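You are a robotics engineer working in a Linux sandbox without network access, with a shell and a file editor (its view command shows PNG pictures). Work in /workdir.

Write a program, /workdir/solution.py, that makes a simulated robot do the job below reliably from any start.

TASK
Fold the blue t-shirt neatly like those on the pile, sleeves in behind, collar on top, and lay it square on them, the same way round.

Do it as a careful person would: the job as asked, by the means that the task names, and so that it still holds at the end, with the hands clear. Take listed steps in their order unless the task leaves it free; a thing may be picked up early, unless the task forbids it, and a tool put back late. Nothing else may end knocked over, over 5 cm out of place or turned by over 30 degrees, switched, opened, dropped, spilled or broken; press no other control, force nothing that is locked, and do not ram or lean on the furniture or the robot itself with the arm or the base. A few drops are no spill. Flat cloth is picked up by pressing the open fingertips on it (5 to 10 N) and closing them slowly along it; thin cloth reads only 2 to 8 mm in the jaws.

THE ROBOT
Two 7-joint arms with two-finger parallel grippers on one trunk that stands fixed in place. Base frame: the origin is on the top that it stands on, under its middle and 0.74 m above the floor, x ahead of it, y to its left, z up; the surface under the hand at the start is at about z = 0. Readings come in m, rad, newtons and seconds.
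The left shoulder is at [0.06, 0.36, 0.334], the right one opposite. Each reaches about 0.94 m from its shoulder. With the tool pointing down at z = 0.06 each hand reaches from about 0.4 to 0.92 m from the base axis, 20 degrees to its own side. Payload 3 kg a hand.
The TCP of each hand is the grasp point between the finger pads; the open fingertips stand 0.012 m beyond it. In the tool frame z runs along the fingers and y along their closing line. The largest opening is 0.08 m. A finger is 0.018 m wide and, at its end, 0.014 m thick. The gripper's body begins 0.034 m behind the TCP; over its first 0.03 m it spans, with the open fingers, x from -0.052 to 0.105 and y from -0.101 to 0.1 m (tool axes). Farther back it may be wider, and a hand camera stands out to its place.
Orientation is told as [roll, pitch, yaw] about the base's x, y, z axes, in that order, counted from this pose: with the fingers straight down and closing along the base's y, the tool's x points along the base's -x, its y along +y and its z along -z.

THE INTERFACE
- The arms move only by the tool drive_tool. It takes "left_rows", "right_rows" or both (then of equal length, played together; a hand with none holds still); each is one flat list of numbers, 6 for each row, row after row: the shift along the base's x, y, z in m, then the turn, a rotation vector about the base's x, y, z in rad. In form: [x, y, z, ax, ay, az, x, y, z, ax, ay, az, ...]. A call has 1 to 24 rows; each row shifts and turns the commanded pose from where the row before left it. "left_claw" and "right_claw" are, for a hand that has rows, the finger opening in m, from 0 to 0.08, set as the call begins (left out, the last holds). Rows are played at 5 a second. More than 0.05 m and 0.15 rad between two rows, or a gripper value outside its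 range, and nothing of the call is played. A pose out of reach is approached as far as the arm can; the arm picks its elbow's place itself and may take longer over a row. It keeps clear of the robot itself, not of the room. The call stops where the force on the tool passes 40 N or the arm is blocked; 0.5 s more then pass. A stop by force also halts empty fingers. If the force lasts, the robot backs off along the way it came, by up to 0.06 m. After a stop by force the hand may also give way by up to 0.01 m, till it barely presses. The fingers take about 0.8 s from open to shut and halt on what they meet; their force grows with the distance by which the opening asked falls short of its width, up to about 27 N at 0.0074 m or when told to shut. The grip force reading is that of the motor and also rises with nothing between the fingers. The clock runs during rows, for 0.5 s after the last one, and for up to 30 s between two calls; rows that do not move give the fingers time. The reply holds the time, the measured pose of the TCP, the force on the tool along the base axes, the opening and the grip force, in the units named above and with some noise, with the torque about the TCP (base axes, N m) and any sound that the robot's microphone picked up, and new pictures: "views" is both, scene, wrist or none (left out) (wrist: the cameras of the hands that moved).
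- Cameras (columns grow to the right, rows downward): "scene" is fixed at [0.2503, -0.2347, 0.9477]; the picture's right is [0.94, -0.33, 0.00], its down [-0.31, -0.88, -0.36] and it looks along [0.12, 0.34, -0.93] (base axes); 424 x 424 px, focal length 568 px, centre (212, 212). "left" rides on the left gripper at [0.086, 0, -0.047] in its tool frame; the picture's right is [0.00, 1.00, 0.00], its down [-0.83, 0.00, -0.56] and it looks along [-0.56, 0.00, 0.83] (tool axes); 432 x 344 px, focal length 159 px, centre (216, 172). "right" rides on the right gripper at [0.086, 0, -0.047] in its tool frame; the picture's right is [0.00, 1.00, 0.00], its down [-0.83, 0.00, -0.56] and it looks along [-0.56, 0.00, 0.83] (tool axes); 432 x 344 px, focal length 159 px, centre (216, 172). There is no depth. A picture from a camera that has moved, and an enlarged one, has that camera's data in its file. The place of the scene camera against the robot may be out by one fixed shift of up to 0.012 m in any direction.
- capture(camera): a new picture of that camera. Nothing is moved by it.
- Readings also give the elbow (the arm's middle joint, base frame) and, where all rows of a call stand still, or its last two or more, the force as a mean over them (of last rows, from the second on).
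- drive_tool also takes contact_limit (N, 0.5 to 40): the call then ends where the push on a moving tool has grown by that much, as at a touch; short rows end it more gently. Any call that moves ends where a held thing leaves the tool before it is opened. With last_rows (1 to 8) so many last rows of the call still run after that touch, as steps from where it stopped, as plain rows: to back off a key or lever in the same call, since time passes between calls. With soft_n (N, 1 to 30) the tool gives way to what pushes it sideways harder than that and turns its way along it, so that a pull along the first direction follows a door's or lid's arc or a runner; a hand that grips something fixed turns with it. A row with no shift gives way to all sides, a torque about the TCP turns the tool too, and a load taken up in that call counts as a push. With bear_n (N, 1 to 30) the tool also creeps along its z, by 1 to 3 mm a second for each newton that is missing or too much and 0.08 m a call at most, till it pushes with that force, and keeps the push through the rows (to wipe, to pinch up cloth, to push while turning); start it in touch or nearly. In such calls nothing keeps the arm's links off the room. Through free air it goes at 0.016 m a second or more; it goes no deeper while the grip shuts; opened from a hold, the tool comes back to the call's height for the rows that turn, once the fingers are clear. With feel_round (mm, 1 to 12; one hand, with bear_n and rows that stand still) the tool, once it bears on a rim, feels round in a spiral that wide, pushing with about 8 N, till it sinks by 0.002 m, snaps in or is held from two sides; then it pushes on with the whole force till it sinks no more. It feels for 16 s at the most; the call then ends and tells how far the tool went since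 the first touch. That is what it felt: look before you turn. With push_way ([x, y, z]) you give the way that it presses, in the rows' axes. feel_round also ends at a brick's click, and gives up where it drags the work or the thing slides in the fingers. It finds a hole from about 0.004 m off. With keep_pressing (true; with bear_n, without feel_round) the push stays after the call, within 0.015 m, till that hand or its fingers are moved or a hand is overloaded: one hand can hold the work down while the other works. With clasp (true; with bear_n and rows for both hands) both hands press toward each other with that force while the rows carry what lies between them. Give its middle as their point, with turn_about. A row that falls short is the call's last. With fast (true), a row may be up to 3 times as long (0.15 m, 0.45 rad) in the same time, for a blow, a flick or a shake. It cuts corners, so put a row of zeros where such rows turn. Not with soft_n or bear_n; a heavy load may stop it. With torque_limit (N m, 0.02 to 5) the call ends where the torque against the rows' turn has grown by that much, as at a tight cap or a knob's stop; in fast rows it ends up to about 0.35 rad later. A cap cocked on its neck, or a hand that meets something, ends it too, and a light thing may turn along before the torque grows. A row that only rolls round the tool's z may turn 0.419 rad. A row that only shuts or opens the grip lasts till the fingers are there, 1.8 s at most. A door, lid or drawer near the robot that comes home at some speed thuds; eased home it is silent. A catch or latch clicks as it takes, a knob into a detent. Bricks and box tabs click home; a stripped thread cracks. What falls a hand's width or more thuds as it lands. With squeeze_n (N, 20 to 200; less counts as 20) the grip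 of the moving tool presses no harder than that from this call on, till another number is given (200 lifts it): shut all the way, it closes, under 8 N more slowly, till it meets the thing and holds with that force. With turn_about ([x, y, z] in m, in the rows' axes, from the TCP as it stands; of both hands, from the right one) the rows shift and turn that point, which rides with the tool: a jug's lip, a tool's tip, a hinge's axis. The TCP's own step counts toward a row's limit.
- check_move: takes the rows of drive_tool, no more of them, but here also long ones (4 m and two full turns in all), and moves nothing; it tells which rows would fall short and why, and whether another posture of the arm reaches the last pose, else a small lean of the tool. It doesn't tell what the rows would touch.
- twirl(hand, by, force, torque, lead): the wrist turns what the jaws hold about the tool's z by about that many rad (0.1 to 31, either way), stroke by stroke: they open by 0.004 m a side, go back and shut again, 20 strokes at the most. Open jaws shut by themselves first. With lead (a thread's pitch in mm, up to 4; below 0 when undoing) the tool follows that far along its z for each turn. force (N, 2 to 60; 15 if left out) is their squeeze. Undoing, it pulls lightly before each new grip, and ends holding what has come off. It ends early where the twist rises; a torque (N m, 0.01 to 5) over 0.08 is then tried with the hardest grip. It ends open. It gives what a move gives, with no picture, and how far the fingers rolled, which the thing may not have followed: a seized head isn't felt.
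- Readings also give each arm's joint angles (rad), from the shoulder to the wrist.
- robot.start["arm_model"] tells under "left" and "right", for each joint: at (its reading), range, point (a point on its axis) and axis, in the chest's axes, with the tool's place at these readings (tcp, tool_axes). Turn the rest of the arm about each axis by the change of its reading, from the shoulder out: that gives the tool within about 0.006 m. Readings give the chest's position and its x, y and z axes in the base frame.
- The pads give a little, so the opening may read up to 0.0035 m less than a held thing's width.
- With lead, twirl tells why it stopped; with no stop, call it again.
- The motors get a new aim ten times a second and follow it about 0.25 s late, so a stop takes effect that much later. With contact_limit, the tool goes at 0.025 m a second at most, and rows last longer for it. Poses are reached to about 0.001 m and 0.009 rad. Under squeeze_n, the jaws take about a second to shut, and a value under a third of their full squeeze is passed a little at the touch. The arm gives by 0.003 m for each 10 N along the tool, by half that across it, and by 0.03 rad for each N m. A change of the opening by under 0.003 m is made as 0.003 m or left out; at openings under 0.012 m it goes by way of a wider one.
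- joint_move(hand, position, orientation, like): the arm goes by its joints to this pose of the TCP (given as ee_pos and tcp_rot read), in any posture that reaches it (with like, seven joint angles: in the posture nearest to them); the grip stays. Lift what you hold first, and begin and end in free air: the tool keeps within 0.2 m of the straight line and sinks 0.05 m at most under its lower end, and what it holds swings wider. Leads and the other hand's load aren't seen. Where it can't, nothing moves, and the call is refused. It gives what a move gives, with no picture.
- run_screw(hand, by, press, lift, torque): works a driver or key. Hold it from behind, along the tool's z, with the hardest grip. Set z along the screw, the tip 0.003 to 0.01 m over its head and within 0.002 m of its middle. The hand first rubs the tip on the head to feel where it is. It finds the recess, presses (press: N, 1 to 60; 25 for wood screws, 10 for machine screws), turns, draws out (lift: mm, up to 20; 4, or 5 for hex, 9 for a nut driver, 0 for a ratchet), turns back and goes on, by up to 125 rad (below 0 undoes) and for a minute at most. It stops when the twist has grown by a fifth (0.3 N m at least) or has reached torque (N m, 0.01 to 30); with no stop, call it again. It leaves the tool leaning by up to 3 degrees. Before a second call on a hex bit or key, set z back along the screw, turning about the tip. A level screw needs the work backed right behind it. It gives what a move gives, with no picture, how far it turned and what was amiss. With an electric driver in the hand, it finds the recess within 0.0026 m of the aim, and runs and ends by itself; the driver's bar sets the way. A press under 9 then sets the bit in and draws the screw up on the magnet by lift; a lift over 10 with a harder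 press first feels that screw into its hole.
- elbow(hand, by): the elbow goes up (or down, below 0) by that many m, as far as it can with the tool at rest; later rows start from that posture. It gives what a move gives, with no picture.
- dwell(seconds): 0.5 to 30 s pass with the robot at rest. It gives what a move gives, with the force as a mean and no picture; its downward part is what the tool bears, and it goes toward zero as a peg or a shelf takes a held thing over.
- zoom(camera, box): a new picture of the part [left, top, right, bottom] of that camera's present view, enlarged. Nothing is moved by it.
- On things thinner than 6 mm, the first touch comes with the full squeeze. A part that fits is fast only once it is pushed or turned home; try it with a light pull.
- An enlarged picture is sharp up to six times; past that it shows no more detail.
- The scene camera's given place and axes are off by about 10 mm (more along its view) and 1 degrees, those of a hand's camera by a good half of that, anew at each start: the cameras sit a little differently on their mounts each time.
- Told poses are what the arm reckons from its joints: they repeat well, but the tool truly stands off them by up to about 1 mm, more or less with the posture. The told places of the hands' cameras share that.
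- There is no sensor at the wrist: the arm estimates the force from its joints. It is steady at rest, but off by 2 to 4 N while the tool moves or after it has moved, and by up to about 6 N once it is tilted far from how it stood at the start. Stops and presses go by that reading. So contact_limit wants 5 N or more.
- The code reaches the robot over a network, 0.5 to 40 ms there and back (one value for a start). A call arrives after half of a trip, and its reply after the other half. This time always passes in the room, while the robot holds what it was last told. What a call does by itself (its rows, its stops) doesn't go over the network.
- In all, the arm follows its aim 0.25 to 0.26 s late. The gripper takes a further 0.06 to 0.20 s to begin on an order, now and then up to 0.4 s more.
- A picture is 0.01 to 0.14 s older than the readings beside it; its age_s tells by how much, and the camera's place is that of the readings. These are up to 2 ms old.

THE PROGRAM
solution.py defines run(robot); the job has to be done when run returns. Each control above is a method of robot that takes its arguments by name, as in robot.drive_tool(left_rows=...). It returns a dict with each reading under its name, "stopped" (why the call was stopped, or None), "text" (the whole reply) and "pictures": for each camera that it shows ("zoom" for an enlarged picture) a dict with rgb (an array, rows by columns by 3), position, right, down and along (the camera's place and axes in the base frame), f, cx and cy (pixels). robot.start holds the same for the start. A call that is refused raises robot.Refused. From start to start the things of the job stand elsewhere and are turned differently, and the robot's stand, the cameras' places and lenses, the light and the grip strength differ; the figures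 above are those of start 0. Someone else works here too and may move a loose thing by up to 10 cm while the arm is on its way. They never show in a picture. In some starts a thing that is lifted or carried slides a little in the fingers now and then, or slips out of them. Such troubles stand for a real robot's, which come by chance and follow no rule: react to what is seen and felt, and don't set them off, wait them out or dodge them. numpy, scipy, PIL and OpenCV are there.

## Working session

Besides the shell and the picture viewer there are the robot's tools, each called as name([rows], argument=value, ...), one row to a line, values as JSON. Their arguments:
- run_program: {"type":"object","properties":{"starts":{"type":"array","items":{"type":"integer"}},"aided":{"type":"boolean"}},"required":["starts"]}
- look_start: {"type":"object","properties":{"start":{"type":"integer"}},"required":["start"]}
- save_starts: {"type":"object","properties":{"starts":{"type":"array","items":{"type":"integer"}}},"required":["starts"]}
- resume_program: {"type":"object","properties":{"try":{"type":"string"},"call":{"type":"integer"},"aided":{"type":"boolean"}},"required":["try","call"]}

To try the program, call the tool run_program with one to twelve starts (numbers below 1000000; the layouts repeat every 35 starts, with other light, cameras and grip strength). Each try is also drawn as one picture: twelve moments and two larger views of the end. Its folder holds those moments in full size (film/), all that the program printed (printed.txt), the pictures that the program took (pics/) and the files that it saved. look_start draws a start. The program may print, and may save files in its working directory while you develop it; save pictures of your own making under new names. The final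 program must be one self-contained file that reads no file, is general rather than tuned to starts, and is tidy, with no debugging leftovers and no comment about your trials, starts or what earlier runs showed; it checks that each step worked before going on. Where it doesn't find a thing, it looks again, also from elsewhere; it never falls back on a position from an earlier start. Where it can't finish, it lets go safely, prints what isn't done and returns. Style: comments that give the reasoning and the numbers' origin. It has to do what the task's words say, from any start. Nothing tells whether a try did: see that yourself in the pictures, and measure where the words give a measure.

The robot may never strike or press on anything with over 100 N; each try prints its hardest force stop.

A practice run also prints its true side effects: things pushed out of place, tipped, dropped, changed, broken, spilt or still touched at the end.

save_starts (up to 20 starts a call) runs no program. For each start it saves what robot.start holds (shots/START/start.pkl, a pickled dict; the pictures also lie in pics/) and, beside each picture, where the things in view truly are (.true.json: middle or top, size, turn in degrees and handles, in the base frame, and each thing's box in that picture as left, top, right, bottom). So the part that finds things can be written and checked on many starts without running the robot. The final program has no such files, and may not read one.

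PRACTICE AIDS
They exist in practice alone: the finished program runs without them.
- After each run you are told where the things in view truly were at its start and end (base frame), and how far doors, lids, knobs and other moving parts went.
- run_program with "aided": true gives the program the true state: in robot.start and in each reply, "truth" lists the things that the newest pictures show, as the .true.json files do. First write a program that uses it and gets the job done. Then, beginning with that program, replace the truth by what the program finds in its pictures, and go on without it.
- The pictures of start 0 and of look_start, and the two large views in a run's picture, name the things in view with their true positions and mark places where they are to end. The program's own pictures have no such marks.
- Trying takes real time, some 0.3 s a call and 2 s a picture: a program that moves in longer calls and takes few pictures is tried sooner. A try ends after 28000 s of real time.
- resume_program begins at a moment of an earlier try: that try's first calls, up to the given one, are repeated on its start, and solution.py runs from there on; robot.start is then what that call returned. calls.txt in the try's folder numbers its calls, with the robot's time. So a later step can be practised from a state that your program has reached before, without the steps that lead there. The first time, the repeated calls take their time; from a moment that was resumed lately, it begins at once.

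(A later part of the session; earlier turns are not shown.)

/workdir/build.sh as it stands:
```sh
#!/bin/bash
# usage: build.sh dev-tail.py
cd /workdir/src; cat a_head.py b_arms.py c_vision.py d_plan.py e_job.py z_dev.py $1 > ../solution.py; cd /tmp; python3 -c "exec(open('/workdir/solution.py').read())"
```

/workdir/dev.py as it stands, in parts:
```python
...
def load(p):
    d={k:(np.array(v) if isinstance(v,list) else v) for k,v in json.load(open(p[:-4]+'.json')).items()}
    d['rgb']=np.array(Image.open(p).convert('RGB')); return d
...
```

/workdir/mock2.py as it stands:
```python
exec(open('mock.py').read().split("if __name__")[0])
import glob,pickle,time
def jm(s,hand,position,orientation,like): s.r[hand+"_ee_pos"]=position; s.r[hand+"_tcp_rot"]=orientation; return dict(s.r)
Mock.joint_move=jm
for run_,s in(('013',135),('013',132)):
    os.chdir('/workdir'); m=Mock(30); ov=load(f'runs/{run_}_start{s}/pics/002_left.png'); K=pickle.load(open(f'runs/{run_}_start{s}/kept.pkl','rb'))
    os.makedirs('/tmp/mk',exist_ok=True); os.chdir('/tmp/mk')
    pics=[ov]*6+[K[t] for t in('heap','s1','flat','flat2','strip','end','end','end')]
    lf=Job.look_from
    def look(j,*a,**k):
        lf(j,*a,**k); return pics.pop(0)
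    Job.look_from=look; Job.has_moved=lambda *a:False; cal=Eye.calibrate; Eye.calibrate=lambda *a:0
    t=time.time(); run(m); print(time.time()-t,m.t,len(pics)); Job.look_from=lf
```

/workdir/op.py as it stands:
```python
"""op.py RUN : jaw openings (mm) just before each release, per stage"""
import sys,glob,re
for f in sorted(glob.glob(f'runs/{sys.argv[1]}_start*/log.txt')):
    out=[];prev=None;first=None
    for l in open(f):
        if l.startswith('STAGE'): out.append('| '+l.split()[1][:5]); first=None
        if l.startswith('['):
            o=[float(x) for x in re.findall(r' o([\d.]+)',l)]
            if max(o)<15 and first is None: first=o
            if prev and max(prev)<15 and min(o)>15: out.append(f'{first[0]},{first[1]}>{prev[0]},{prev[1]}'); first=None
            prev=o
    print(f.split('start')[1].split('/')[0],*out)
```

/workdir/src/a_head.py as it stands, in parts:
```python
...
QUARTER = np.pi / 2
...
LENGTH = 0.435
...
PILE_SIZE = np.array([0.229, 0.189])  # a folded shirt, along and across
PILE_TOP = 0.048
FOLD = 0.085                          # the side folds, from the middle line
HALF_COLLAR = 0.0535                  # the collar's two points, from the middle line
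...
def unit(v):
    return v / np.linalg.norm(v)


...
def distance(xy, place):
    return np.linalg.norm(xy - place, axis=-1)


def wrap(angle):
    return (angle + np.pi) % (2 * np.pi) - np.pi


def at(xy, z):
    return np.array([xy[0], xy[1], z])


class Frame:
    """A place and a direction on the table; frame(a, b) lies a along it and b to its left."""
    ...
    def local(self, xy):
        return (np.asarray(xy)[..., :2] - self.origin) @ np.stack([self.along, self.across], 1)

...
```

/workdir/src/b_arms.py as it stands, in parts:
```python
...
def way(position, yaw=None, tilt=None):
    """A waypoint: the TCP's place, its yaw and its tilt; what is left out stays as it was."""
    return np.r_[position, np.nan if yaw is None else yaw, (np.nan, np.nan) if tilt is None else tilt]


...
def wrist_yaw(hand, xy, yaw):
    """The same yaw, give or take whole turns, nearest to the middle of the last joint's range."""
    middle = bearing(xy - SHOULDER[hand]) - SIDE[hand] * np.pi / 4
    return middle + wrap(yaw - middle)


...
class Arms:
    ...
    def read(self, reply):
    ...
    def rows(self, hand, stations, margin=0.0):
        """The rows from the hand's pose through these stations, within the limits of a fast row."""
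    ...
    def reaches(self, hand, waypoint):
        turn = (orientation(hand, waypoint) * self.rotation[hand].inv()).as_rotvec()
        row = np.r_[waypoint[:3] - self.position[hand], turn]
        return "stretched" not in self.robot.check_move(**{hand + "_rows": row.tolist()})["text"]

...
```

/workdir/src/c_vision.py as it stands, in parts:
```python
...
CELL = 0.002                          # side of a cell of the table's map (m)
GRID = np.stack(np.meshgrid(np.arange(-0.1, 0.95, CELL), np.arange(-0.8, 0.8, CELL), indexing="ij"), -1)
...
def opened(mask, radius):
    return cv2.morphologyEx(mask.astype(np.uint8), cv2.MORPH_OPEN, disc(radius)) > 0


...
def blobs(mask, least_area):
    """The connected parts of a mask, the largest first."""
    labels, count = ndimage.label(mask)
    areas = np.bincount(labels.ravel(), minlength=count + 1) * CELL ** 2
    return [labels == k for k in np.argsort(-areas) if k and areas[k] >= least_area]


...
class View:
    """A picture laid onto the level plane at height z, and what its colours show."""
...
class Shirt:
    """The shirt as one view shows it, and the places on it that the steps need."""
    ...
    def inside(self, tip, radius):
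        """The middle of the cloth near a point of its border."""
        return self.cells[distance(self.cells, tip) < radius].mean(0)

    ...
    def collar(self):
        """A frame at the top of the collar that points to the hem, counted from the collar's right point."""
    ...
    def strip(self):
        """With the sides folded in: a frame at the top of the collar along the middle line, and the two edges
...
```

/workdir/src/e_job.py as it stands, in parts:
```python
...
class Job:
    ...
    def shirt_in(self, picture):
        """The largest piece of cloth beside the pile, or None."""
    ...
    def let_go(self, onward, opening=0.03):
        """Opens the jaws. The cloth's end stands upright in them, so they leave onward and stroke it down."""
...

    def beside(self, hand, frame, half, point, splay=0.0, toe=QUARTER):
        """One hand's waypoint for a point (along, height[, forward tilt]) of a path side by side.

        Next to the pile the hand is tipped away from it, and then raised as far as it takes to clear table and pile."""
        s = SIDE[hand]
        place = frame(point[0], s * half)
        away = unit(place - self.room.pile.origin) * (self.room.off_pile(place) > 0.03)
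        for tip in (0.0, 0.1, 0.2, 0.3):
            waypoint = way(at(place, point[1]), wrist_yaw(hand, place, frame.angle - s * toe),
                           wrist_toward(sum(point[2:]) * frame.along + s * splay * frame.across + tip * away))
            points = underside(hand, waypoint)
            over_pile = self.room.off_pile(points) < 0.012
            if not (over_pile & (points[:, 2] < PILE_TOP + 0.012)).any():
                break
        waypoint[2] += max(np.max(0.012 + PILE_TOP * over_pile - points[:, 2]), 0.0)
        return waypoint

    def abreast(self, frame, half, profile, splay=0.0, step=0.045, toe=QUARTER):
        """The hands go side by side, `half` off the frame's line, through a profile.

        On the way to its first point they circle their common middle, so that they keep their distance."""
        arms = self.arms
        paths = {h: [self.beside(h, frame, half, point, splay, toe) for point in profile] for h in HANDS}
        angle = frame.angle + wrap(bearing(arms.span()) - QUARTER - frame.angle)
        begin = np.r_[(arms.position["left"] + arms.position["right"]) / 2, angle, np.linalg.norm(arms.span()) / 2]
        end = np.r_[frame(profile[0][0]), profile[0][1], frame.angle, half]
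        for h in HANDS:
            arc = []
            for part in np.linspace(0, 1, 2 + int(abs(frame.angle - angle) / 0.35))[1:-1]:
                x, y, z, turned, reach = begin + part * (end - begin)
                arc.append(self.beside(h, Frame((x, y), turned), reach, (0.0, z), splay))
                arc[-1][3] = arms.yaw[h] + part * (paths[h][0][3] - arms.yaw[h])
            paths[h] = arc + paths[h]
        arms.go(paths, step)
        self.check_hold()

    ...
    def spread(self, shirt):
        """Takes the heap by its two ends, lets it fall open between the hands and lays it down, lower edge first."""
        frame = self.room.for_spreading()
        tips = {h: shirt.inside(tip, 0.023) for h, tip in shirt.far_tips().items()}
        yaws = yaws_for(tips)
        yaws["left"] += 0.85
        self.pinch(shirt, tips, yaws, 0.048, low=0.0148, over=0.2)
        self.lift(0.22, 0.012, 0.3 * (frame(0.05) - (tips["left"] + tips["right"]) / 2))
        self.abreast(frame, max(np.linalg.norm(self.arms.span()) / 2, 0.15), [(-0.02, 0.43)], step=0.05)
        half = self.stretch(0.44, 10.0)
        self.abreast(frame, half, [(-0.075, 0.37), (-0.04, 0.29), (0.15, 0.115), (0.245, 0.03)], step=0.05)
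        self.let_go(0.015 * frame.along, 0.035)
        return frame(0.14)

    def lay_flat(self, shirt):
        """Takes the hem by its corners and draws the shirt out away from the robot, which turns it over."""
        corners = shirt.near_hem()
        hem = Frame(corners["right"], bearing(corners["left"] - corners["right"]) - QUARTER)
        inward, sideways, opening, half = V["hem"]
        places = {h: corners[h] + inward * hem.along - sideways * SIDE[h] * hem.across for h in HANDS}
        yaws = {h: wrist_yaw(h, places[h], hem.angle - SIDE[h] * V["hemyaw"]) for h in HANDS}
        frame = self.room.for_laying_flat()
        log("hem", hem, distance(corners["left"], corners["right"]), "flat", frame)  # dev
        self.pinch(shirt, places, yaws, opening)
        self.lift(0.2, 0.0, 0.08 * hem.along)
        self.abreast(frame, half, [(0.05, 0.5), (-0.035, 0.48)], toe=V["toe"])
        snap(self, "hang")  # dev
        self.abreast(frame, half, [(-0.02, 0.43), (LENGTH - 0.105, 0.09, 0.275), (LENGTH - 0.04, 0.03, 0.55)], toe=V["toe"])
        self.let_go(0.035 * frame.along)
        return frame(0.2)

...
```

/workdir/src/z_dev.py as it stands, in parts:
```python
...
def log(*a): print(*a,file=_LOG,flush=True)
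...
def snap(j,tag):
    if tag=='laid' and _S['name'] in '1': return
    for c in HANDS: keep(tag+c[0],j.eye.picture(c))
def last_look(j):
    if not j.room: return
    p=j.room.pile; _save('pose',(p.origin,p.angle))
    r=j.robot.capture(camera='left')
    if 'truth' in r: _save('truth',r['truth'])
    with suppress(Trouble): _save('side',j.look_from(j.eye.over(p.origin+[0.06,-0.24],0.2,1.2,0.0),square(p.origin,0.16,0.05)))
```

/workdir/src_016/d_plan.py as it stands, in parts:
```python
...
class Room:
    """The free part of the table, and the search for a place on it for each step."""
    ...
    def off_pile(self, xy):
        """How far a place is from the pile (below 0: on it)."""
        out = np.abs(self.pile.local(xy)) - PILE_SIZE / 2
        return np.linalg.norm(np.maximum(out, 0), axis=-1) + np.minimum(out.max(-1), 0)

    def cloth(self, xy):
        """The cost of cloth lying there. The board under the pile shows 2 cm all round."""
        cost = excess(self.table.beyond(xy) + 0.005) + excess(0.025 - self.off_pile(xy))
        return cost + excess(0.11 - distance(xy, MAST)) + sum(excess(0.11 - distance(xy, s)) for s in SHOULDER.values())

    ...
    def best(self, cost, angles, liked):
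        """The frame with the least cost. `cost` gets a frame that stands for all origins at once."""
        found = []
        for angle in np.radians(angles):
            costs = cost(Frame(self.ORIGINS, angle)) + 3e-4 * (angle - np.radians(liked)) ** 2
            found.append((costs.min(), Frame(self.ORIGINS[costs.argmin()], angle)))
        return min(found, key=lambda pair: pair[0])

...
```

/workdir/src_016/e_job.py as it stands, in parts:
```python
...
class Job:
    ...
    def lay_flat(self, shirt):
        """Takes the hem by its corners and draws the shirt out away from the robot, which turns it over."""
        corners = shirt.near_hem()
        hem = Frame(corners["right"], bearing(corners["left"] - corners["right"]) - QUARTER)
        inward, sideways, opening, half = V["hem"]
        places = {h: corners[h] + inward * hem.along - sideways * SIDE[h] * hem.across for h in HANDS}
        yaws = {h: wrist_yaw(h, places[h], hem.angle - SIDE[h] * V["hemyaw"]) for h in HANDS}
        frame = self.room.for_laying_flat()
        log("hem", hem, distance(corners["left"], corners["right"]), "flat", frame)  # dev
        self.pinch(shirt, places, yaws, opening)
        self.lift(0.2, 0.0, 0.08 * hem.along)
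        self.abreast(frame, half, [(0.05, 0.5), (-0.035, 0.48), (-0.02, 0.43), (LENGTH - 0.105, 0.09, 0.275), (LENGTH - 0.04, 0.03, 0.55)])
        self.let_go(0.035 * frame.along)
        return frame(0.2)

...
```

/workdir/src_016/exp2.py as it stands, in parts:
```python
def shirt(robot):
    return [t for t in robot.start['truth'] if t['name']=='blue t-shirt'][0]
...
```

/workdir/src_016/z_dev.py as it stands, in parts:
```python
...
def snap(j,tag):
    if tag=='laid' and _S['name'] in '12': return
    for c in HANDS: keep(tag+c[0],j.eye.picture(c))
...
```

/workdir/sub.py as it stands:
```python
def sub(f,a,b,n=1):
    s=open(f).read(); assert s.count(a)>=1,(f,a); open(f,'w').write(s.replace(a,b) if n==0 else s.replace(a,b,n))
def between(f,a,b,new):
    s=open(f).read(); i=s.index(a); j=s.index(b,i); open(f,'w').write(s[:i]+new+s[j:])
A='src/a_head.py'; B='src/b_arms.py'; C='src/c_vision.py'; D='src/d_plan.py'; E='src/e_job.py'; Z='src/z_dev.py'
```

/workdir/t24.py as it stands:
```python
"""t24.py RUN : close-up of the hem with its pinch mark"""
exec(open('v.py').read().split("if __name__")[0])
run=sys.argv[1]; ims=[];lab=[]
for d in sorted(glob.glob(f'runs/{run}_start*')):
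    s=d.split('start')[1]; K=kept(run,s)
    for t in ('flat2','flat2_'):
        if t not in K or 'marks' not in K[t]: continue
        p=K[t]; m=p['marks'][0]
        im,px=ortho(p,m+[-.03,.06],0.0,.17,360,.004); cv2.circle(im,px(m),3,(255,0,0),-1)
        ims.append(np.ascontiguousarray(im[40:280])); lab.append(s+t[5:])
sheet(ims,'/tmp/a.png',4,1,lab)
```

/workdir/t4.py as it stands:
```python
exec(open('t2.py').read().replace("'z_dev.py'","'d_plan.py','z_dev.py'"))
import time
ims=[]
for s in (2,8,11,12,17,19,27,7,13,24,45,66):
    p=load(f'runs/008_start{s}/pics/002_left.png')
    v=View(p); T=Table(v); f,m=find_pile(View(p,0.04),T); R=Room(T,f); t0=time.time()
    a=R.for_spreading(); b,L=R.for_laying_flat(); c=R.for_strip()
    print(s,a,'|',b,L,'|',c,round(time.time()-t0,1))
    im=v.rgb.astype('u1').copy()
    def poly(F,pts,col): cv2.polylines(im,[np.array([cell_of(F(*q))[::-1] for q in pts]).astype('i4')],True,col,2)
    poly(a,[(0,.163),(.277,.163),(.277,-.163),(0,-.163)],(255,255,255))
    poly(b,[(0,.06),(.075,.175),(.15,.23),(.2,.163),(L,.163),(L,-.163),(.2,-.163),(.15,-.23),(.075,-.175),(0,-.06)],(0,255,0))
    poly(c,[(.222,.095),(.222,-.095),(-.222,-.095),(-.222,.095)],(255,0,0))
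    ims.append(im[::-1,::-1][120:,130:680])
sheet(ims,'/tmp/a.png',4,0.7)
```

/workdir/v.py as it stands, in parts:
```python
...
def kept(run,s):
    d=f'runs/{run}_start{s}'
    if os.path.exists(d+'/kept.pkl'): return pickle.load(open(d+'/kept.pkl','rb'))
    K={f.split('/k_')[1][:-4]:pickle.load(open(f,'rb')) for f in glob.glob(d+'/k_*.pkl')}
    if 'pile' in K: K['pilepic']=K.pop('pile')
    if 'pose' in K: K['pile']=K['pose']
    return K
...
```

```bash
cd /workdir; cat > ev.py <<'EOF'
"""ev.py RUN : end measures (mm) in the pile's frame"""
exec(open('v.py').read().split("if __name__")[0])
exec(open('src/e_job.py').read().split('def run(')[0])
run=sys.argv[1]; rows=[]
print('start lay | strip w  print coll | pic: L   W  left right fold coll | Wfold Wcoll | print a  b ang | true: mid a b z top  neck a b | rect')
for d in sorted(glob.glob(f'runs/{run}_start*'),key=lambda d:int(d.split('start')[1])):
    s=d.split('start')[1]; K=kept(run,s)
    if 'end' not in K: print(s,'no end'); continue
    P=Frame(*K['pile']); j=Job.__new__(Job); j.room=Room(type('T',(),dict(beyond=lambda s,x:np.zeros(np.shape(x)[:-1])))(),P)
    sh=j.shirt_in(K['strip']); f,e=sh.strip()
    v=View(K['end'],.058); top=Shirt(v,blobs(opened(v.cloth&(j.room.off_pile(GRID)<.1),.003),.02)[0])
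    a,b=P.local(top.cells).T; m=lambda x:int(round(1000*x))
    w=lambda lo,hi:np.ptp(b[(a>lo)&(a<hi)])+CELL
    pa,pb=P.local(top.chest.origin) if top.chest else (9,9)
    row=[m(np.median(np.diff(e)[:9])),m(f.local(sh.chest.origin)[1]),m(f.local(sh.collar().origin)[1]),m(np.ptp(a)+CELL),m(np.ptp(b)+CELL),m(b.max()),m(b.min()),m(a.max()),m(a.min()),m(w(.07,.09)),m(w(-.085,-.05)),m(pa),m(pb),int(np.degrees(wrap(top.chest.angle-P.angle))) if top.chest else 99]
    t=''
    if 'truth' in K:
        T={}
        for x in K['truth']: T.setdefault(x['name'],x)
        S=T['blue t-shirt']; L=json.load(open('layouts.json'))[str(int(s)%35)]['pile']; Q=Frame(L[:2],L[2])
        if 'folded blue t-shirt' in T and T['folded blue t-shirt']['centre'][2]>.03: Q=Frame(T['folded blue t-shirt']['centre'][:2],np.radians(T['folded blue t-shirt']['yaw']-90))
        row+=[*map(m,Q.local(S['centre'])),m(S['centre'][2]),m(S['top_z']),*map(m,Q.local(S['neck']))]
        t=' '.join(f'({m(x)},{m(y)})' for x,y in Q.local(np.array(S['corners'])))+f" est({m(Q.local(P.origin)[0])},{m(Q.local(P.origin)[1])},{np.degrees(P.angle-Q.angle):.0f})"
    rows.append(row)
    fmt=lambda r:' '.join(f'{x:4.0f}'+(' |' if k in(2,8,10,13) else '') for k,x in enumerate(r))
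    print(f'{s:>5} {int(s)%35:2d} |',fmt(row),t)
print(' mean    |',fmt(np.mean(rows,0))); print(' sd      |',fmt(np.std(rows,0)))
EOF
python3 ev.py 016; python3 ev.py 017
```

```text
start lay | strip w  print coll | pic: L   W  left right fold coll | Wfold Wcoll | print a  b ang | true: mid a b z top  neck a b | rect
  176  1 |  155    1   12 |  227  201  107  -91  122 -104 |  168  196 |   21   10   -6 | 
  177  2 |  140    3    6 |  227  189   98  -89  115 -110 |  164  188 |   15    6    0 | 
  178  3 |  158   -1   -2 |  228  207  106  -99  115 -111 |  163  206 |   17    7   -2 | 
  179  4 |  155    4    1 |  232  195  100  -93  109 -121 |  165  192 |    0    7   -2 | 
  181  6 |  157    0    9 |  223  191   93  -96  111 -110 |  164  191 |    7    4   -1 | 
  182  7 |  155   13    3 |  231  187   98  -87  116 -113 |  166  187 |   21   20    7 | 
  184  9 |  142   10   -5 |  226  189  100  -87  115 -109 |  163  189 |    5   23    0 | 
  188 13 |  161    4    3 |  231  221  108 -111  112 -118 |  172  220 |   10   14   -6 | 
  193 18 |  168   -4    2 |  238  201   89 -110  125 -111 |  167  200 |   16   -7    2 | 
  194 19 |  148    4    4 |  229  186   86  -98  119 -108 |  164  185 |   11    2    4 | 
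203 no end
  206 31 |  155    6   15 |  223  195  104  -89  118 -103 |  166  195 |   22    8    0 | 
 mean    |  154    4    4 |  229  197   99  -95  116 -111 |  166  195 |   13    9   -0 |
 sd      |    8    5    6 |    4   10    7    8    5    5 |    3   10 |    7    8    4 |
start lay | strip w  print coll | pic: L   W  left right fold coll | Wfold Wcoll | print a  b ang | true: mid a b z top  neck a b | rect
 1051  1 |  151    0    9 |  229  179   93  -85  122 -105 |  161  173 |    5    6   -3 |   10    3   66   95  -94   23 (-98,-71) (105,-75) (106,78) (-106,58) est(-7,1,-0)
 1052  2 |  161  -10   11 |  221  203  107  -95  116 -103 |  173  199 |   25    0  -17 |    3    4   64   95  -98   32 (98,-80) (102,75) (-85,106) (-93,-88) est(-7,3,-2)
 1055  5 |  176  -12   -7 |  230  220  118 -100  118 -110 |  186  210 |    6   -4   -5 |   10    6   63   88  -92   14 (101,-86) (98,93) (-86,97) (-103,-70) est(-2,2,-1)
 1063 13 |  145   -8    1 |  220  208  105 -101  111 -107 |  165  208 |   11   -1   -9 |   -1   -1   62   87  -99    1 (-99,-94) (100,-72) (106,73) (-79,101) est(-5,1,-1)
 1091  6 |  156   -4    3 |  230  189   89  -98  111 -117 |  164  185 |    5    0   -1 |   -3   -2   64   85 -115    9 (92,-78) (98,74) (-115,82) (-113,-80) est(-5,0,-1)
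 1095 10 |  154    2    3 |  229  184   93  -89  118 -109 |  166  179 |   12    3   -1 |    7    1   63   85  -96    6 (-95,-83) (102,-77) (107,77) (-100,85) est(-3,1,-1)
 1103 18 |  161  -12   -6 |  230  200   92 -105  126 -102 |  163  195 |   19   -7   -1 |   13   -2   63   89  -94   -8 (-83,-97) (114,-72) (108,83) (-92,89) est(-6,0,-0)
 1104 19 |  163  -17  -15 |  232  177   91  -85  116 -114 |  167  177 |    7  -12   -7 |    4    4   61   84 -108   -8 (-124,-70) (95,-80) (99,86) (-92,88) est(-7,1,-1)
 1127  7 |  164  -11   -1 |  229  197  107  -88  116 -111 |  169  196 |   14   -3   -8 |    4    4   63   88  -95   11 (-107,-75) (97,-80) (102,84) (-84,96) est(-5,2,-1)
 1132 12 |  147   -2   13 |  228  176   87  -87  119 -107 |  165  176 |   11   -1    0 |   13    2   68   98  -92    6 (-89,-84) (105,-72) (107,72) (-103,65) est(-1,0,0)
 1140 20 |  154   -7    2 |  224  220  107 -111  115 -106 |  166  213 |   14    1   -6 |    1   -3   62   87 -100   10 (-100,-85) (104,-74) (105,70) (-83,106) est(-6,-1,-1)
 1148 28 |  148  -13    5 |  225  197   93 -102  113 -110 |  171  182 |   10  -12  -12 |    4   -2   64   85  -94    3 (101,-83) (98,80) (-94,74) (-109,-82) est(-7,1,-0)
 mean    |  157   -8    2 |  227  196   98  -96  117 -108 |  168  191 |   12   -2   -6 |    5    1   64   89  -98    8
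 sd      |    8    6    8 |    4   15    9    8    4    4 |    6   14 |    6    5    5 |    5    3    2    4    7   11
```

```bash
cd /workdir
cat > /tmp/e.py <<'EOF'
from sub import *
sub(A,'FOLD = 0.085 ','FOLD = 0.086 ')
sub(D,'''    def cloth(self, xy):''','''    def clear(self, xy, gap):
        """The place, moved straight away from the pile as far as it takes to be `gap` off it."""
        nearest = self.pile(*np.clip(self.pile.local(xy), -PILE_SIZE / 2, PILE_SIZE / 2))
        return xy + max(gap - distance(xy, nearest), 0.0) * unit(xy - nearest)

    def cloth(self, xy):''')
sub(E,'tips = {h: shirt.inside(tip, 0.023) for','tips = {h: self.room.clear(shirt.inside(tip, 0.023), 0.068) for')
between(E,'    def beside(','        Next to the pile','''    def beside(self, hand, frame, half, along, height, forward=0.0, splay=0.0):
        """One hand's waypoint on a path side by side, with its wrist leaning forward and outward by these angles.

''')
sub(E,'place = frame(point[0], s * half)','place = frame(along, s * half)')
sub(E,'way(at(place, point[1]), wrist_yaw(hand, place, frame.angle - s * toe),','way(at(place, height), wrist_yaw(hand, place, frame.angle - s * QUARTER),')
sub(E,'sum(point[2:]) * frame.along','forward * frame.along')
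sub(E,'def abreast(self, frame, half, profile, splay=0.0, step=0.045, toe=QUARTER):','def abreast(self, frame, half, profile, step=0.045):')
sub(E,'self.beside(h, frame, half, point, splay, toe) for point','self.beside(h, frame, half, *point) for point')
sub(E,'reach, (0.0, z), splay))','reach, 0.0, z, *profile[0][2:]))')
between(E,'        self.abreast(frame, half, [(0.05, 0.5), (-0.035, 0.48)], toe','        self.let_go(0.035','''        self.abreast(frame, half, [(0.05, 0.5), (-0.035, 0.48), (-0.02, 0.43), (LENGTH - 0.105, 0.09, 0.275), (LENGTH - 0.04, 0.03, 0.55)])
''')
between(E,'        snap(self, "hang")  # dev\n        self.abreast(pile','        with suppress(Trouble):\n            self.let_go(0.02','''        roll = V["roll"]
        half += 0.006 * (roll - splay)
        self.abreast(pile, half, [(-0.12, PILE_TOP + 0.25, 0.0, roll)], step=0.04)
        snap(self, "hang")  # dev
        for height, tilt in [(0.03, 0.4)] + [(h, 0.0) for h in np.arange(0.03, 0.1, 0.01)]:
            last = (0.093 - 0.6 * (height - 0.03), PILE_TOP + height, tilt, splay)
            if self.arms.reaches("right", self.beside("right", pile, half, *last)):
                break
        log("last", last)  # dev
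        self.abreast(pile, half, [(-0.12, PILE_TOP + 0.215, 0.0, roll), (-0.045, PILE_TOP + 0.155, 0.0, roll),
                                  (last[0] - 0.035, last[1] + 0.03, tilt / 2, splay), last], step=0.03)
''')
sub(Z,"_S['name'] in '1': return","_S['name'] in '12': return")
EOF
python3 /tmp/e.py
cat > src/x11.py <<'EOF'
LOW=lambda w:[(0.025-w,0.115,0.15),(-0.11,0.065,0.4),(-0.07,0.045,0.4),(0.0,0.033,0.3)]
V=dict(hem=(0.008,0.012,0.034,0.15),hemyaw=0.785,flap=0.078,width=0.169,taut=0.01,clay=LOW,insets=(0.035,0.05,0.06),open3=(0.04,0.05),low3=0.0135,tries=2)
V['roll']=(0.33,0.6,0.85)[(START//35)%3]
if (START//105)%2: V['hem']=(0.006,0.012,0.032,0.153)
EOF
./build.sh x11.py; : > /tmp/log.txt; python3 mock2.py | grep -v "^\["; python3 -c "
print([35*k+l for k,ls in zip(range(36,42),[(10,17),(29,11),(3,27),(20,8),(21,14),(24,0)]) for l in ls])"
```

```text
The shirt lies folded on the pile.
4.121220111846924 84.20000000000007 0
Not done: it sticks out over the pile by 0.033 m; it lies off the pile's middle; it lies askew
3.8357157707214355 83.10000000000007 0
[1270, 1277, 1324, 1306, 1333, 1357, 1385, 1373, 1421, 1414, 1459, 1435]
```

run_program(starts=[1270,1277,1324,1306,1333,1357,1385,1373,1421,1414,1459,1435], aided=true)

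```text
start 1270: the program ran to its end; ended at 171 s after 120 calls; force stops 0; side effects: none; picture: runs/018_start1270/film.png
truly, at the start (base frame, m): blue t-shirt middle [0.403, 0.07, 0.035], its own corners (two of the hem, then the upper outer ends) [[0.478, 0.061, 0.002], [0.41, 0.064, 0.001], [0.36, 0.168, 0.001], [0.453, -0.018, 0.001]], the middle of its top edge [0.317, 0.102, 0.002], 21% lying open; folded blue t-shirt middle [0.426, 0.332, 0.037], turned 101.0 degrees; folded blue t-shirt middle [0.412, 0.331, 0.016], turned 99.0 degrees; t-shirt board middle [0.418, 0.334, 0.003], turned 100.0 degrees
truly, at the end (base frame, m): blue t-shirt middle [0.434, 0.333, 0.062], its own corners (two of the hem, then the upper outer ends) [[0.36, 0.275, 0.055], [0.338, 0.365, 0.054], [0.384, 0.303, 0.054], [0.377, 0.377, 0.072]], the middle of its top edge [0.326, 0.317, 0.049], 26% lying open; folded blue t-shirt middle [0.426, 0.332, 0.037], turned 101.0 degrees; folded blue t-shirt middle [0.412, 0.331, 0.016], turned 99.0 degrees; t-shirt board middle [0.418, 0.334, 0.003], turned 100.0 degrees
The shirt lies folded on the pile.

start 1277: the program ran to its end; ended at 186 s after 120 calls; force stops 0; side effects: none; picture: runs/018_start1277/film.png
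truly, at the start (base frame, m): blue t-shirt middle [0.255, 0.08, 0.035], its own corners (two of the hem, then the upper outer ends) [[0.325, 0.051, 0.002], [0.26, 0.072, 0.001], [0.239, 0.185, 0.001], [0.28, -0.018, 0.001]], the middle of its top edge [0.18, 0.133, 0.002], 21% lying open; folded blue t-shirt middle [0.502, 0.227, 0.037], turned 42.0 degrees; folded blue t-shirt middle [0.503, 0.242, 0.016], turned 40.0 degrees; t-shirt board middle [0.5, 0.234, 0.003], turned 41.0 degrees
truly, at the end (base frame, m): blue t-shirt middle [0.503, 0.225, 0.063], its own corners (two of the hem, then the upper outer ends) [[0.422, 0.249, 0.055], [0.472, 0.319, 0.06], [0.44, 0.235, 0.056], [0.511, 0.3, 0.071]], the middle of its top edge [0.429, 0.303, 0.049], 26% lying open; folded blue t-shirt middle [0.502, 0.226, 0.037], turned 43.0 degrees; folded blue t-shirt middle [0.503, 0.242, 0.016], turned 40.0 degrees; t-shirt board middle [0.5, 0.234, 0.003], turned 41.0 degrees
The shirt lies folded on the pile.

start 1324: the program ran to its end; ended at 214 s after 137 calls; force stops 0; side effects: none; picture: runs/018_start1324/film.png
truly, at the start (base frame, m): blue t-shirt middle [0.404, 0.042, 0.035], its own corners (two of the hem, then the upper outer ends) [[0.479, 0.041, 0.002], [0.411, 0.037, 0.001], [0.35, 0.134, 0.001], [0.463, -0.04, 0.001]], the middle of its top edge [0.314, 0.064, 0.002], 21% lying open; folded blue t-shirt middle [0.389, 0.331, 0.037], turned 122.0 degrees; folded blue t-shirt middle [0.377, 0.336, 0.016], turned 119.0 degrees
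truly, at the end (base frame, m): blue t-shirt middle [0.399, 0.335, 0.063], its own corners (two of the hem, then the upper outer ends) [[0.327, 0.267, 0.059], [0.28, 0.317, 0.055], [0.424, 0.27, 0.062], [0.328, 0.368, 0.068]], the middle of its top edge [0.306, 0.287, 0.055], 24% lying open; folded blue t-shirt middle [0.389, 0.331, 0.037], turned 122.0 degrees; folded blue t-shirt middle [0.377, 0.336, 0.016], turned 119.0 degrees; t-shirt board middle [0.381, 0.331, 0.003], turned 120.0 degrees
The shirt lies folded on the pile.

start 1306: the program ran to its end; ended at 235 s after 160 calls; force stops 0; side effects: none; picture: runs/018_start1306/film.png
truly, at the start (base frame, m): blue t-shirt middle [0.26, 0.076, 0.035], its own corners (two of the hem, then the upper outer ends) [[0.314, 0.023, 0.002], [0.261, 0.068, 0.001], [0.284, 0.18, 0.001], [0.247, -0.024, 0.001]], the middle of its top edge [0.209, 0.153, 0.002], 21% lying open; folded blue t-shirt middle [0.518, 0.234, 0.037], turned 26.0 degrees; folded blue t-shirt middle [0.519, 0.244, 0.016], turned 24.0 degrees; t-shirt board middle [0.518, 0.241, 0.003], turned 25.0 degrees
truly, at the end (base frame, m): blue t-shirt middle [0.515, 0.255, 0.063], its own corners (two of the hem, then the upper outer ends) [[0.49, 0.32, 0.059], [0.56, 0.378, 0.048], [0.512, 0.287, 0.067], [0.541, 0.33, 0.062]], the middle of its top edge [0.48, 0.357, 0.049], 27% lying open; folded blue t-shirt middle [0.513, 0.261, 0.037], turned 20.0 degrees; folded blue t-shirt middle [0.514, 0.264, 0.016], turned 20.0 degrees; t-shirt board middle [0.513, 0.262, 0.003], turned 22.0 degrees
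The shirt lies folded on the pile.

start 1333: the program ran to its end; ended at 186 s after 122 calls; force stops 0; side effects: none; picture: runs/018_start1333/film.png
truly, at the start (base frame, m): blue t-shirt middle [0.28, 0.098, 0.035], its own corners (two of the hem, then the upper outer ends) [[0.355, 0.107, 0.002], [0.287, 0.094, 0.001], [0.215, 0.183, 0.001], [0.349, 0.024, 0.001]], the middle of its top edge [0.189, 0.109, 0.002], 21% lying open; folded blue t-shirt middle [0.411, 0.35, 0.037], turned 94.0 degrees; folded blue t-shirt middle [0.398, 0.355, 0.016], turned 91.0 degrees; t-shirt board middle [0.404, 0.353, 0.003], turned 93.0 degrees
truly, at the end (base frame, m): blue t-shirt middle [0.418, 0.349, 0.064], its own corners (two of the hem, then the upper outer ends) [[0.351, 0.33, 0.057], [0.341, 0.341, 0.062], [0.379, 0.318, 0.067], [0.362, 0.404, 0.061]], the middle of its top edge [0.31, 0.345, 0.049], 25% lying open; folded blue t-shirt middle [0.411, 0.35, 0.037], turned 94.0 degrees; folded blue t-shirt middle [0.398, 0.355, 0.016], turned 91.0 degrees; t-shirt board middle [0.404, 0.353, 0.003], turned 93.0 degrees
The shirt lies folded on the pile.

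start 1357: the program ran to its end; ended at 232 s after 150 calls; force stops 0; side effects: none; picture: runs/018_start1357/film.png
truly, at the start (base frame, m): blue t-shirt middle [0.258, 0.054, 0.035], its own corners (two of the hem, then the upper outer ends) [[0.288, -0.016, 0.002], [0.256, 0.046, 0.001], [0.32, 0.141, 0.001], [0.207, -0.034, 0.001]], the middle of its top edge [0.241, 0.144, 0.002], 21% lying open; folded blue t-shirt middle [0.54, 0.186, 0.037], turned 49.0 degrees; folded blue t-shirt middle [0.534, 0.199, 0.016], turned 46.0 degrees; t-shirt board middle [0.537, 0.193, 0.003], turned 47.0 degrees
truly, at the end (base frame, m): blue t-shirt middle [0.549, 0.186, 0.061], its own corners (two of the hem, then the upper outer ends) [[0.493, 0.253, 0.057], [0.536, 0.287, 0.056], [0.553, 0.264, 0.068], [0.53, 0.253, 0.061]], the middle of its top edge [0.466, 0.247, 0.05], 29% lying open; folded blue t-shirt middle [0.54, 0.186, 0.037], turned 49.0 degrees; folded blue t-shirt middle [0.534, 0.199, 0.016], turned 46.0 degrees; t-shirt board middle [0.537, 0.193, 0.003], turned 47.0 degrees
The shirt lies folded on the pile.

start 1385: the program ran to its end; ended at 174 s after 120 calls; force stops 0; side effects: none; picture: runs/018_start1385/film.png
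truly, at the start (base frame, m): blue t-shirt middle [0.407, 0.053, 0.035], its own corners (two of the hem, then the upper outer ends) [[0.479, 0.032, 0.002], [0.412, 0.046, 0.001], [0.379, 0.156, 0.001], [0.443, -0.042, 0.001]], the middle of its top edge [0.326, 0.097, 0.002], 21% lying open; folded blue t-shirt middle [0.405, 0.317, 0.037], turned 100.0 degrees; folded blue t-shirt middle [0.391, 0.316, 0.016], turned 97.0 degrees; t-shirt board middle [0.398, 0.319, 0.003], turned 99.0 degrees
truly, at the end (base frame, m): blue t-shirt middle [0.41, 0.319, 0.063], its own corners (two of the hem, then the upper outer ends) [[0.351, 0.253, 0.056], [0.321, 0.347, 0.052], [0.364, 0.271, 0.062], [0.347, 0.358, 0.065]], the middle of its top edge [0.303, 0.293, 0.049], 27% lying open; folded blue t-shirt middle [0.405, 0.317, 0.037], turned 100.0 degrees; folded blue t-shirt middle [0.391, 0.316, 0.016], turned 97.0 degrees; t-shirt board middle [0.398, 0.319, 0.003], turned 99.0 degrees
The shirt lies folded on the pile.

start 1373: the program ran to its end; ended at 183 s after 120 calls; force stops 0; side effects: none; picture: runs/018_start1373/film.png
truly, at the start (base frame, m): blue t-shirt middle [0.223, 0.094, 0.035], its own corners (two of the hem, then the upper outer ends) [[0.283, 0.049, 0.002], [0.226, 0.086, 0.001], [0.235, 0.2, 0.001], [0.222, -0.007, 0.001]], the middle of its top edge [0.164, 0.165, 0.002], 21% lying open; folded blue t-shirt middle [0.541, 0.245, 0.037], turned 69.0 degrees; folded blue t-shirt middle [0.535, 0.257, 0.016], turned 67.0 degrees; t-shirt board middle [0.536, 0.25, 0.003], turned 68.0 degrees
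truly, at the end (base frame, m): blue t-shirt middle [0.544, 0.247, 0.06], its own corners (two of the hem, then the upper outer ends) [[0.442, 0.247, 0.061], [0.476, 0.333, 0.055], [0.473, 0.251, 0.056], [0.532, 0.318, 0.072]], the middle of its top edge [0.437, 0.277, 0.051], 28% lying open; folded blue t-shirt middle [0.541, 0.245, 0.037], turned 69.0 degrees; folded blue t-shirt middle [0.535, 0.257, 0.016], turned 67.0 degrees; t-shirt board middle [0.536, 0.25, 0.003], turned 68.0 degrees
The shirt lies folded on the pile.

start 1421: the program ran to its end; ended at 182 s after 120 calls; force stops 0; side effects: none; picture: runs/018_start1421/film.png
truly, at the start (base frame, m): blue t-shirt middle [0.384, 0.085, 0.035], its own corners (two of the hem, then the upper outer ends) [[0.459, 0.09, 0.002], [0.392, 0.081, 0.001], [0.322, 0.172, 0.001], [0.45, 0.008, 0.001]], the middle of its top edge [0.293, 0.099, 0.002], 21% lying open; folded blue t-shirt middle [0.392, 0.43, 0.037], turned 115.0 degrees; t-shirt board middle [0.385, 0.431, 0.003], turned 114.0 degrees
truly, at the end (base frame, m): blue t-shirt middle [0.406, 0.44, 0.065], its own corners (two of the hem, then the upper outer ends) [[0.349, 0.389, 0.066], [0.32, 0.416, 0.06], [0.377, 0.396, 0.069], [0.348, 0.476, 0.06]], the middle of its top edge [0.304, 0.405, 0.049], 24% lying open; folded blue t-shirt middle [0.392, 0.43, 0.037], turned 115.0 degrees; folded blue t-shirt middle [0.38, 0.435, 0.016], turned 112.0 degrees; t-shirt board middle [0.385, 0.431, 0.003], turned 114.0 degrees
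The shirt lies folded on the pile.

start 1414: the program ran to its end; ended at 180 s after 120 calls; force stops 0; side effects: none; picture: runs/018_start1414/film.png
truly, at the start (base frame, m): blue t-shirt middle [0.27, -0.035, 0.035], its own corners (two of the hem, then the upper outer ends) [[0.345, -0.04, 0.002], [0.276, -0.041, 0.001], [0.22, 0.059, 0.001], [0.325, -0.12, 0.001]], the middle of its top edge [0.181, -0.009, 0.002], 21% lying open; folded blue t-shirt middle [0.384, 0.397, 0.037], turned 86.0 degrees; folded blue t-shirt middle [0.374, 0.409, 0.016], turned 84.0 degrees; t-shirt board middle [0.377, 0.401, 0.003], turned 85.0 degrees
truly, at the end (base frame, m): blue t-shirt middle [0.387, 0.4, 0.063], its own corners (two of the hem, then the upper outer ends) [[0.295, 0.375, 0.054], [0.295, 0.43, 0.063], [0.342, 0.385, 0.066], [0.348, 0.454, 0.062]], the middle of its top edge [0.286, 0.421, 0.056], 25% lying open; folded blue t-shirt middle [0.384, 0.397, 0.037], turned 86.0 degrees; folded blue t-shirt middle [0.374, 0.409, 0.016], turned 84.0 degrees; t-shirt board middle [0.377, 0.401, 0.003], turned 85.0 degrees
The shirt lies folded on the pile.

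start 1459: the program ran to its end; ended at 180 s after 120 calls; force stops 0; side effects: none; picture: runs/018_start1459/film.png
truly, at the start (base frame, m): blue t-shirt middle [0.333, -0.043, 0.035], its own corners (two of the hem, then the upper outer ends) [[0.403, -0.015, 0.002], [0.342, -0.045, 0.001], [0.247, 0.021, 0.001], [0.42, -0.095, 0.001]], the middle of its top edge [0.242, -0.058, 0.002], 21% lying open; folded blue t-shirt middle [0.4, 0.237, 0.037], turned 104.0 degrees; folded blue t-shirt middle [0.387, 0.235, 0.016], turned 102.0 degrees; t-shirt board middle [0.393, 0.238, 0.003], turned 103.0 degrees
truly, at the end (base frame, m): blue t-shirt middle [0.408, 0.236, 0.064], its own corners (two of the hem, then the upper outer ends) [[0.333, 0.188, 0.055], [0.331, 0.23, 0.059], [0.373, 0.22, 0.056], [0.346, 0.281, 0.071]], the middle of its top edge [0.308, 0.205, 0.049], 26% lying open; folded blue t-shirt middle [0.4, 0.237, 0.037], turned 104.0 degrees; folded blue t-shirt middle [0.387, 0.235, 0.016], turned 102.0 degrees; t-shirt board middle [0.393, 0.238, 0.003], turned 103.0 degrees
The shirt lies folded on the pile.

start 1435: the program ran to its end; ended at 180 s after 120 calls; force stops 0; side effects: none; picture: runs/018_start1435/film.png
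truly, at the start (base frame, m): blue t-shirt middle [0.331, -0.024, 0.035], its own corners (two of the hem, then the upper outer ends) [[0.404, -0.003, 0.002], [0.339, -0.027, 0.001], [0.253, 0.048, 0.001], [0.412, -0.085, 0.001]], the middle of its top edge [0.239, -0.029, 0.002], 21% lying open; folded blue t-shirt middle [0.382, 0.271, 0.037], turned 99.0 degrees; folded blue t-shirt middle [0.368, 0.271, 0.016], turned 96.0 degrees; t-shirt board middle [0.375, 0.273, 0.003], turned 98.0 degrees
truly, at the end (base frame, m): blue t-shirt middle [0.386, 0.274, 0.066], its own corners (two of the hem, then the upper outer ends) [[0.312, 0.238, 0.052], [0.327, 0.312, 0.049], [0.35, 0.236, 0.073], [0.326, 0.31, 0.065]], the middle of its top edge [0.274, 0.27, 0.055], 26% lying open; folded blue t-shirt middle [0.382, 0.271, 0.037], turned 99.0 degrees; folded blue t-shirt middle [0.368, 0.271, 0.016], turned 96.0 degrees; t-shirt board middle [0.375, 0.273, 0.003], turned 98.0 degrees
The shirt lies folded on the pile.
```

```bash
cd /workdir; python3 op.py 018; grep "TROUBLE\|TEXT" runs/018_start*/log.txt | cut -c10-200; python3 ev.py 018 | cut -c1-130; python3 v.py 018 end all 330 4
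```

```text
1270 | sprea 4.7,3.5>4.6,3.5 | lay_f 2.2,3.2>2.2,3.1 | fold_ 3.8,4.1>3.7,4.1 | stack 7.0,7.4>6.7,7.1
1277 | sprea 4.6,3.8>4.3,3.7 | lay_f 2.2,3.4>2.1,3.2 | fold_ 4.3,4.5>4.0,4.3 | stack 6.2,7.4>6.1,7.0
1306 | sprea 4.7,3.7>4.3,3.7 | lay_f 2.5,3.1>2.2,3.1 | fold_ 2.5,4.3>4.7,4.3 | fold_ 4.7,4.3>4.7,4.0 | stack 7.7,7.1>7.1,6.5
1324 | sprea 4.3,3.6>4.3,3.4 | sprea 3.4,3.6>3.4,3.4 | lay_f 2.2,3.1>2.0,3.1 | fold_ 3.8,4.1>3.8,4.0 | stack 5.4,6.8>5.0,6.3
1333 | sprea 3.0,3.5>2.6,3.4 | lay_f 1.9,3.2>1.9,3.0 | fold_ 3.7,4.3>3.7,4.3 | stack 7.7,6.9>7.4,6.6
1357 | sprea 7.0,3.7>4.1,3.3 | lay_f 1.9,4.4>1.9,4.4 | fold_ 4.1,4.1>3.7,4.1 | fold_ 3.7,3.7>3.7,3.7 | stack 4.8,7.0>4.4,6.3
1373 | sprea 4.8,3.7>4.4,3.5 | lay_f 3.0,3.9>3.0,3.7 | fold_ 4.6,4.1>4.1,4.1 | stack 6.9,7.4>6.4,6.9
1385 | sprea 4.8,4.4>4.4,4.1 | lay_f 3.3,5.2>3.0,3.3 | fold_ 4.8,4.1>4.4,4.1 | stack 7.4,8.1>6.7,7.8
1414 | sprea 4.0,3.6>3.6,3.4 | lay_f 1.9,4.3>1.8,4.2 | fold_ 3.6,4.6>3.4,4.6 | stack 7.5,6.6>7.0,6.1
1421 | sprea 3.6,5.0>3.2,4.3 | lay_f 3.0,3.9>2.9,3.7 | fold_ 3.6,3.9>3.6,3.7 | stack 5.3,6.5>4.8,6.1
1435 | sprea 4.0,5.6>3.6,3.5 | lay_f 3.6,4.3>1.9,4.1 | fold_ 3.8,4.7>3.7,4.7 | stack 7.3,6.4>7.0,6.1
1459 | sprea 3.5,3.2>3.2,3.2 | lay_f 1.8,3.7>1.5,3.7 | fold_ 3.7,4.3>3.7,4.0 | stack 6.7,7.0>6.5,6.5
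start1306/log.txt:TROUBLE only one layer of the hem is caught
start1333/log.txt:   TEXT ['left hand : row 8 (row 8: the arm would meet the other arm; short by 0.015 m and 0.017 rad)']
start1333/log.txt:   TEXT ['left hand : row 1 (row 1: the arm would meet the other arm; short by 0.014 m and 0.105 rad)']
start lay | strip w  print coll | pic: L   W  left right fold coll | Wfold Wcoll | print a  b ang | true: mid a b z top  neck a b 
 1270 10 |  158    0   -4 |  229  188   94  -92  121 -106 |  170  188 |   10    6   -1 |    8   -1   62   85 -101    4 (-103,-75) 
 1277 17 |  157    2   -2 |  225  187   94  -91  113 -110 |  165  186 |    6    3    0 |    1    0   63   85 -106   -1 (-95,-90) (
 1306 11 |  166   -6    4 |  224  187   95  -90  115 -107 |  181  184 |   11   -4   -7 |    6    0   63   87 -101    2 (99,-85) (9
 1324 29 |  154    3    7 |  225  176   87  -87  119 -103 |  166  176 |   24    3   -4 |   11   -2   63   85  -94    7 (-102,-76) 
 1333  3 |  160   -4   -3 |  227  177   88  -87  116 -108 |  170  177 |   11   -1   -1 |    7   -1   64   89 -101    2 (-107,-76) 
 1357 27 |  180  -26   15 |  226  207  112  -93  117 -107 |  192  203 |   19  -25   -5 |    7    6   61   85  -96   -3 (94,-96) (1
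 1373  8 |  172   -9  -11 |  231  210  108 -100  113 -115 |  175  210 |   14   -7   -1 |    2    3   60   81 -109   -7 (-104,-86) 
 1385 20 |  163   -4  -10 |  228  197  100  -96  117 -109 |  165  197 |   10   -1   -4 |    5    1   63   85 -105   -6 (-99,-93) (
 1414 14 |  153    1    7 |  226  182   94  -86  116 -109 |  164  182 |   13    9   -5 |    3    3   63   84  -99   17 (95,-78) (9
 1421 21 |  147    0   16 |  230  179   91  -86  130  -98 |  163  179 |   20    6   -1 |   17    3   65   88  -90   15 (-91,-74) (
 1435  0 |  152    2    3 |  228  181   92  -87  116 -110 |  163  180 |    9   11   -3 |    4    2   66   91 -107   16 (-103,-84) 
 1459 24 |  172   -9   -8 |  227  188   90  -96  116 -109 |  176  188 |    8   -6   -2 |    8   -3   64   87  -97   -9 (-95,-92) (
 mean    |  161   -4    1 |  227  188   95  -91  117 -108 |  171  188 |   13   -0   -3 |    7    1   63   86 -100    3
 sd      |    9    8    9 |    2   11    7    4    4    4 |    8   10 |    5    9    2 |    4    2    2    2    5    9
```

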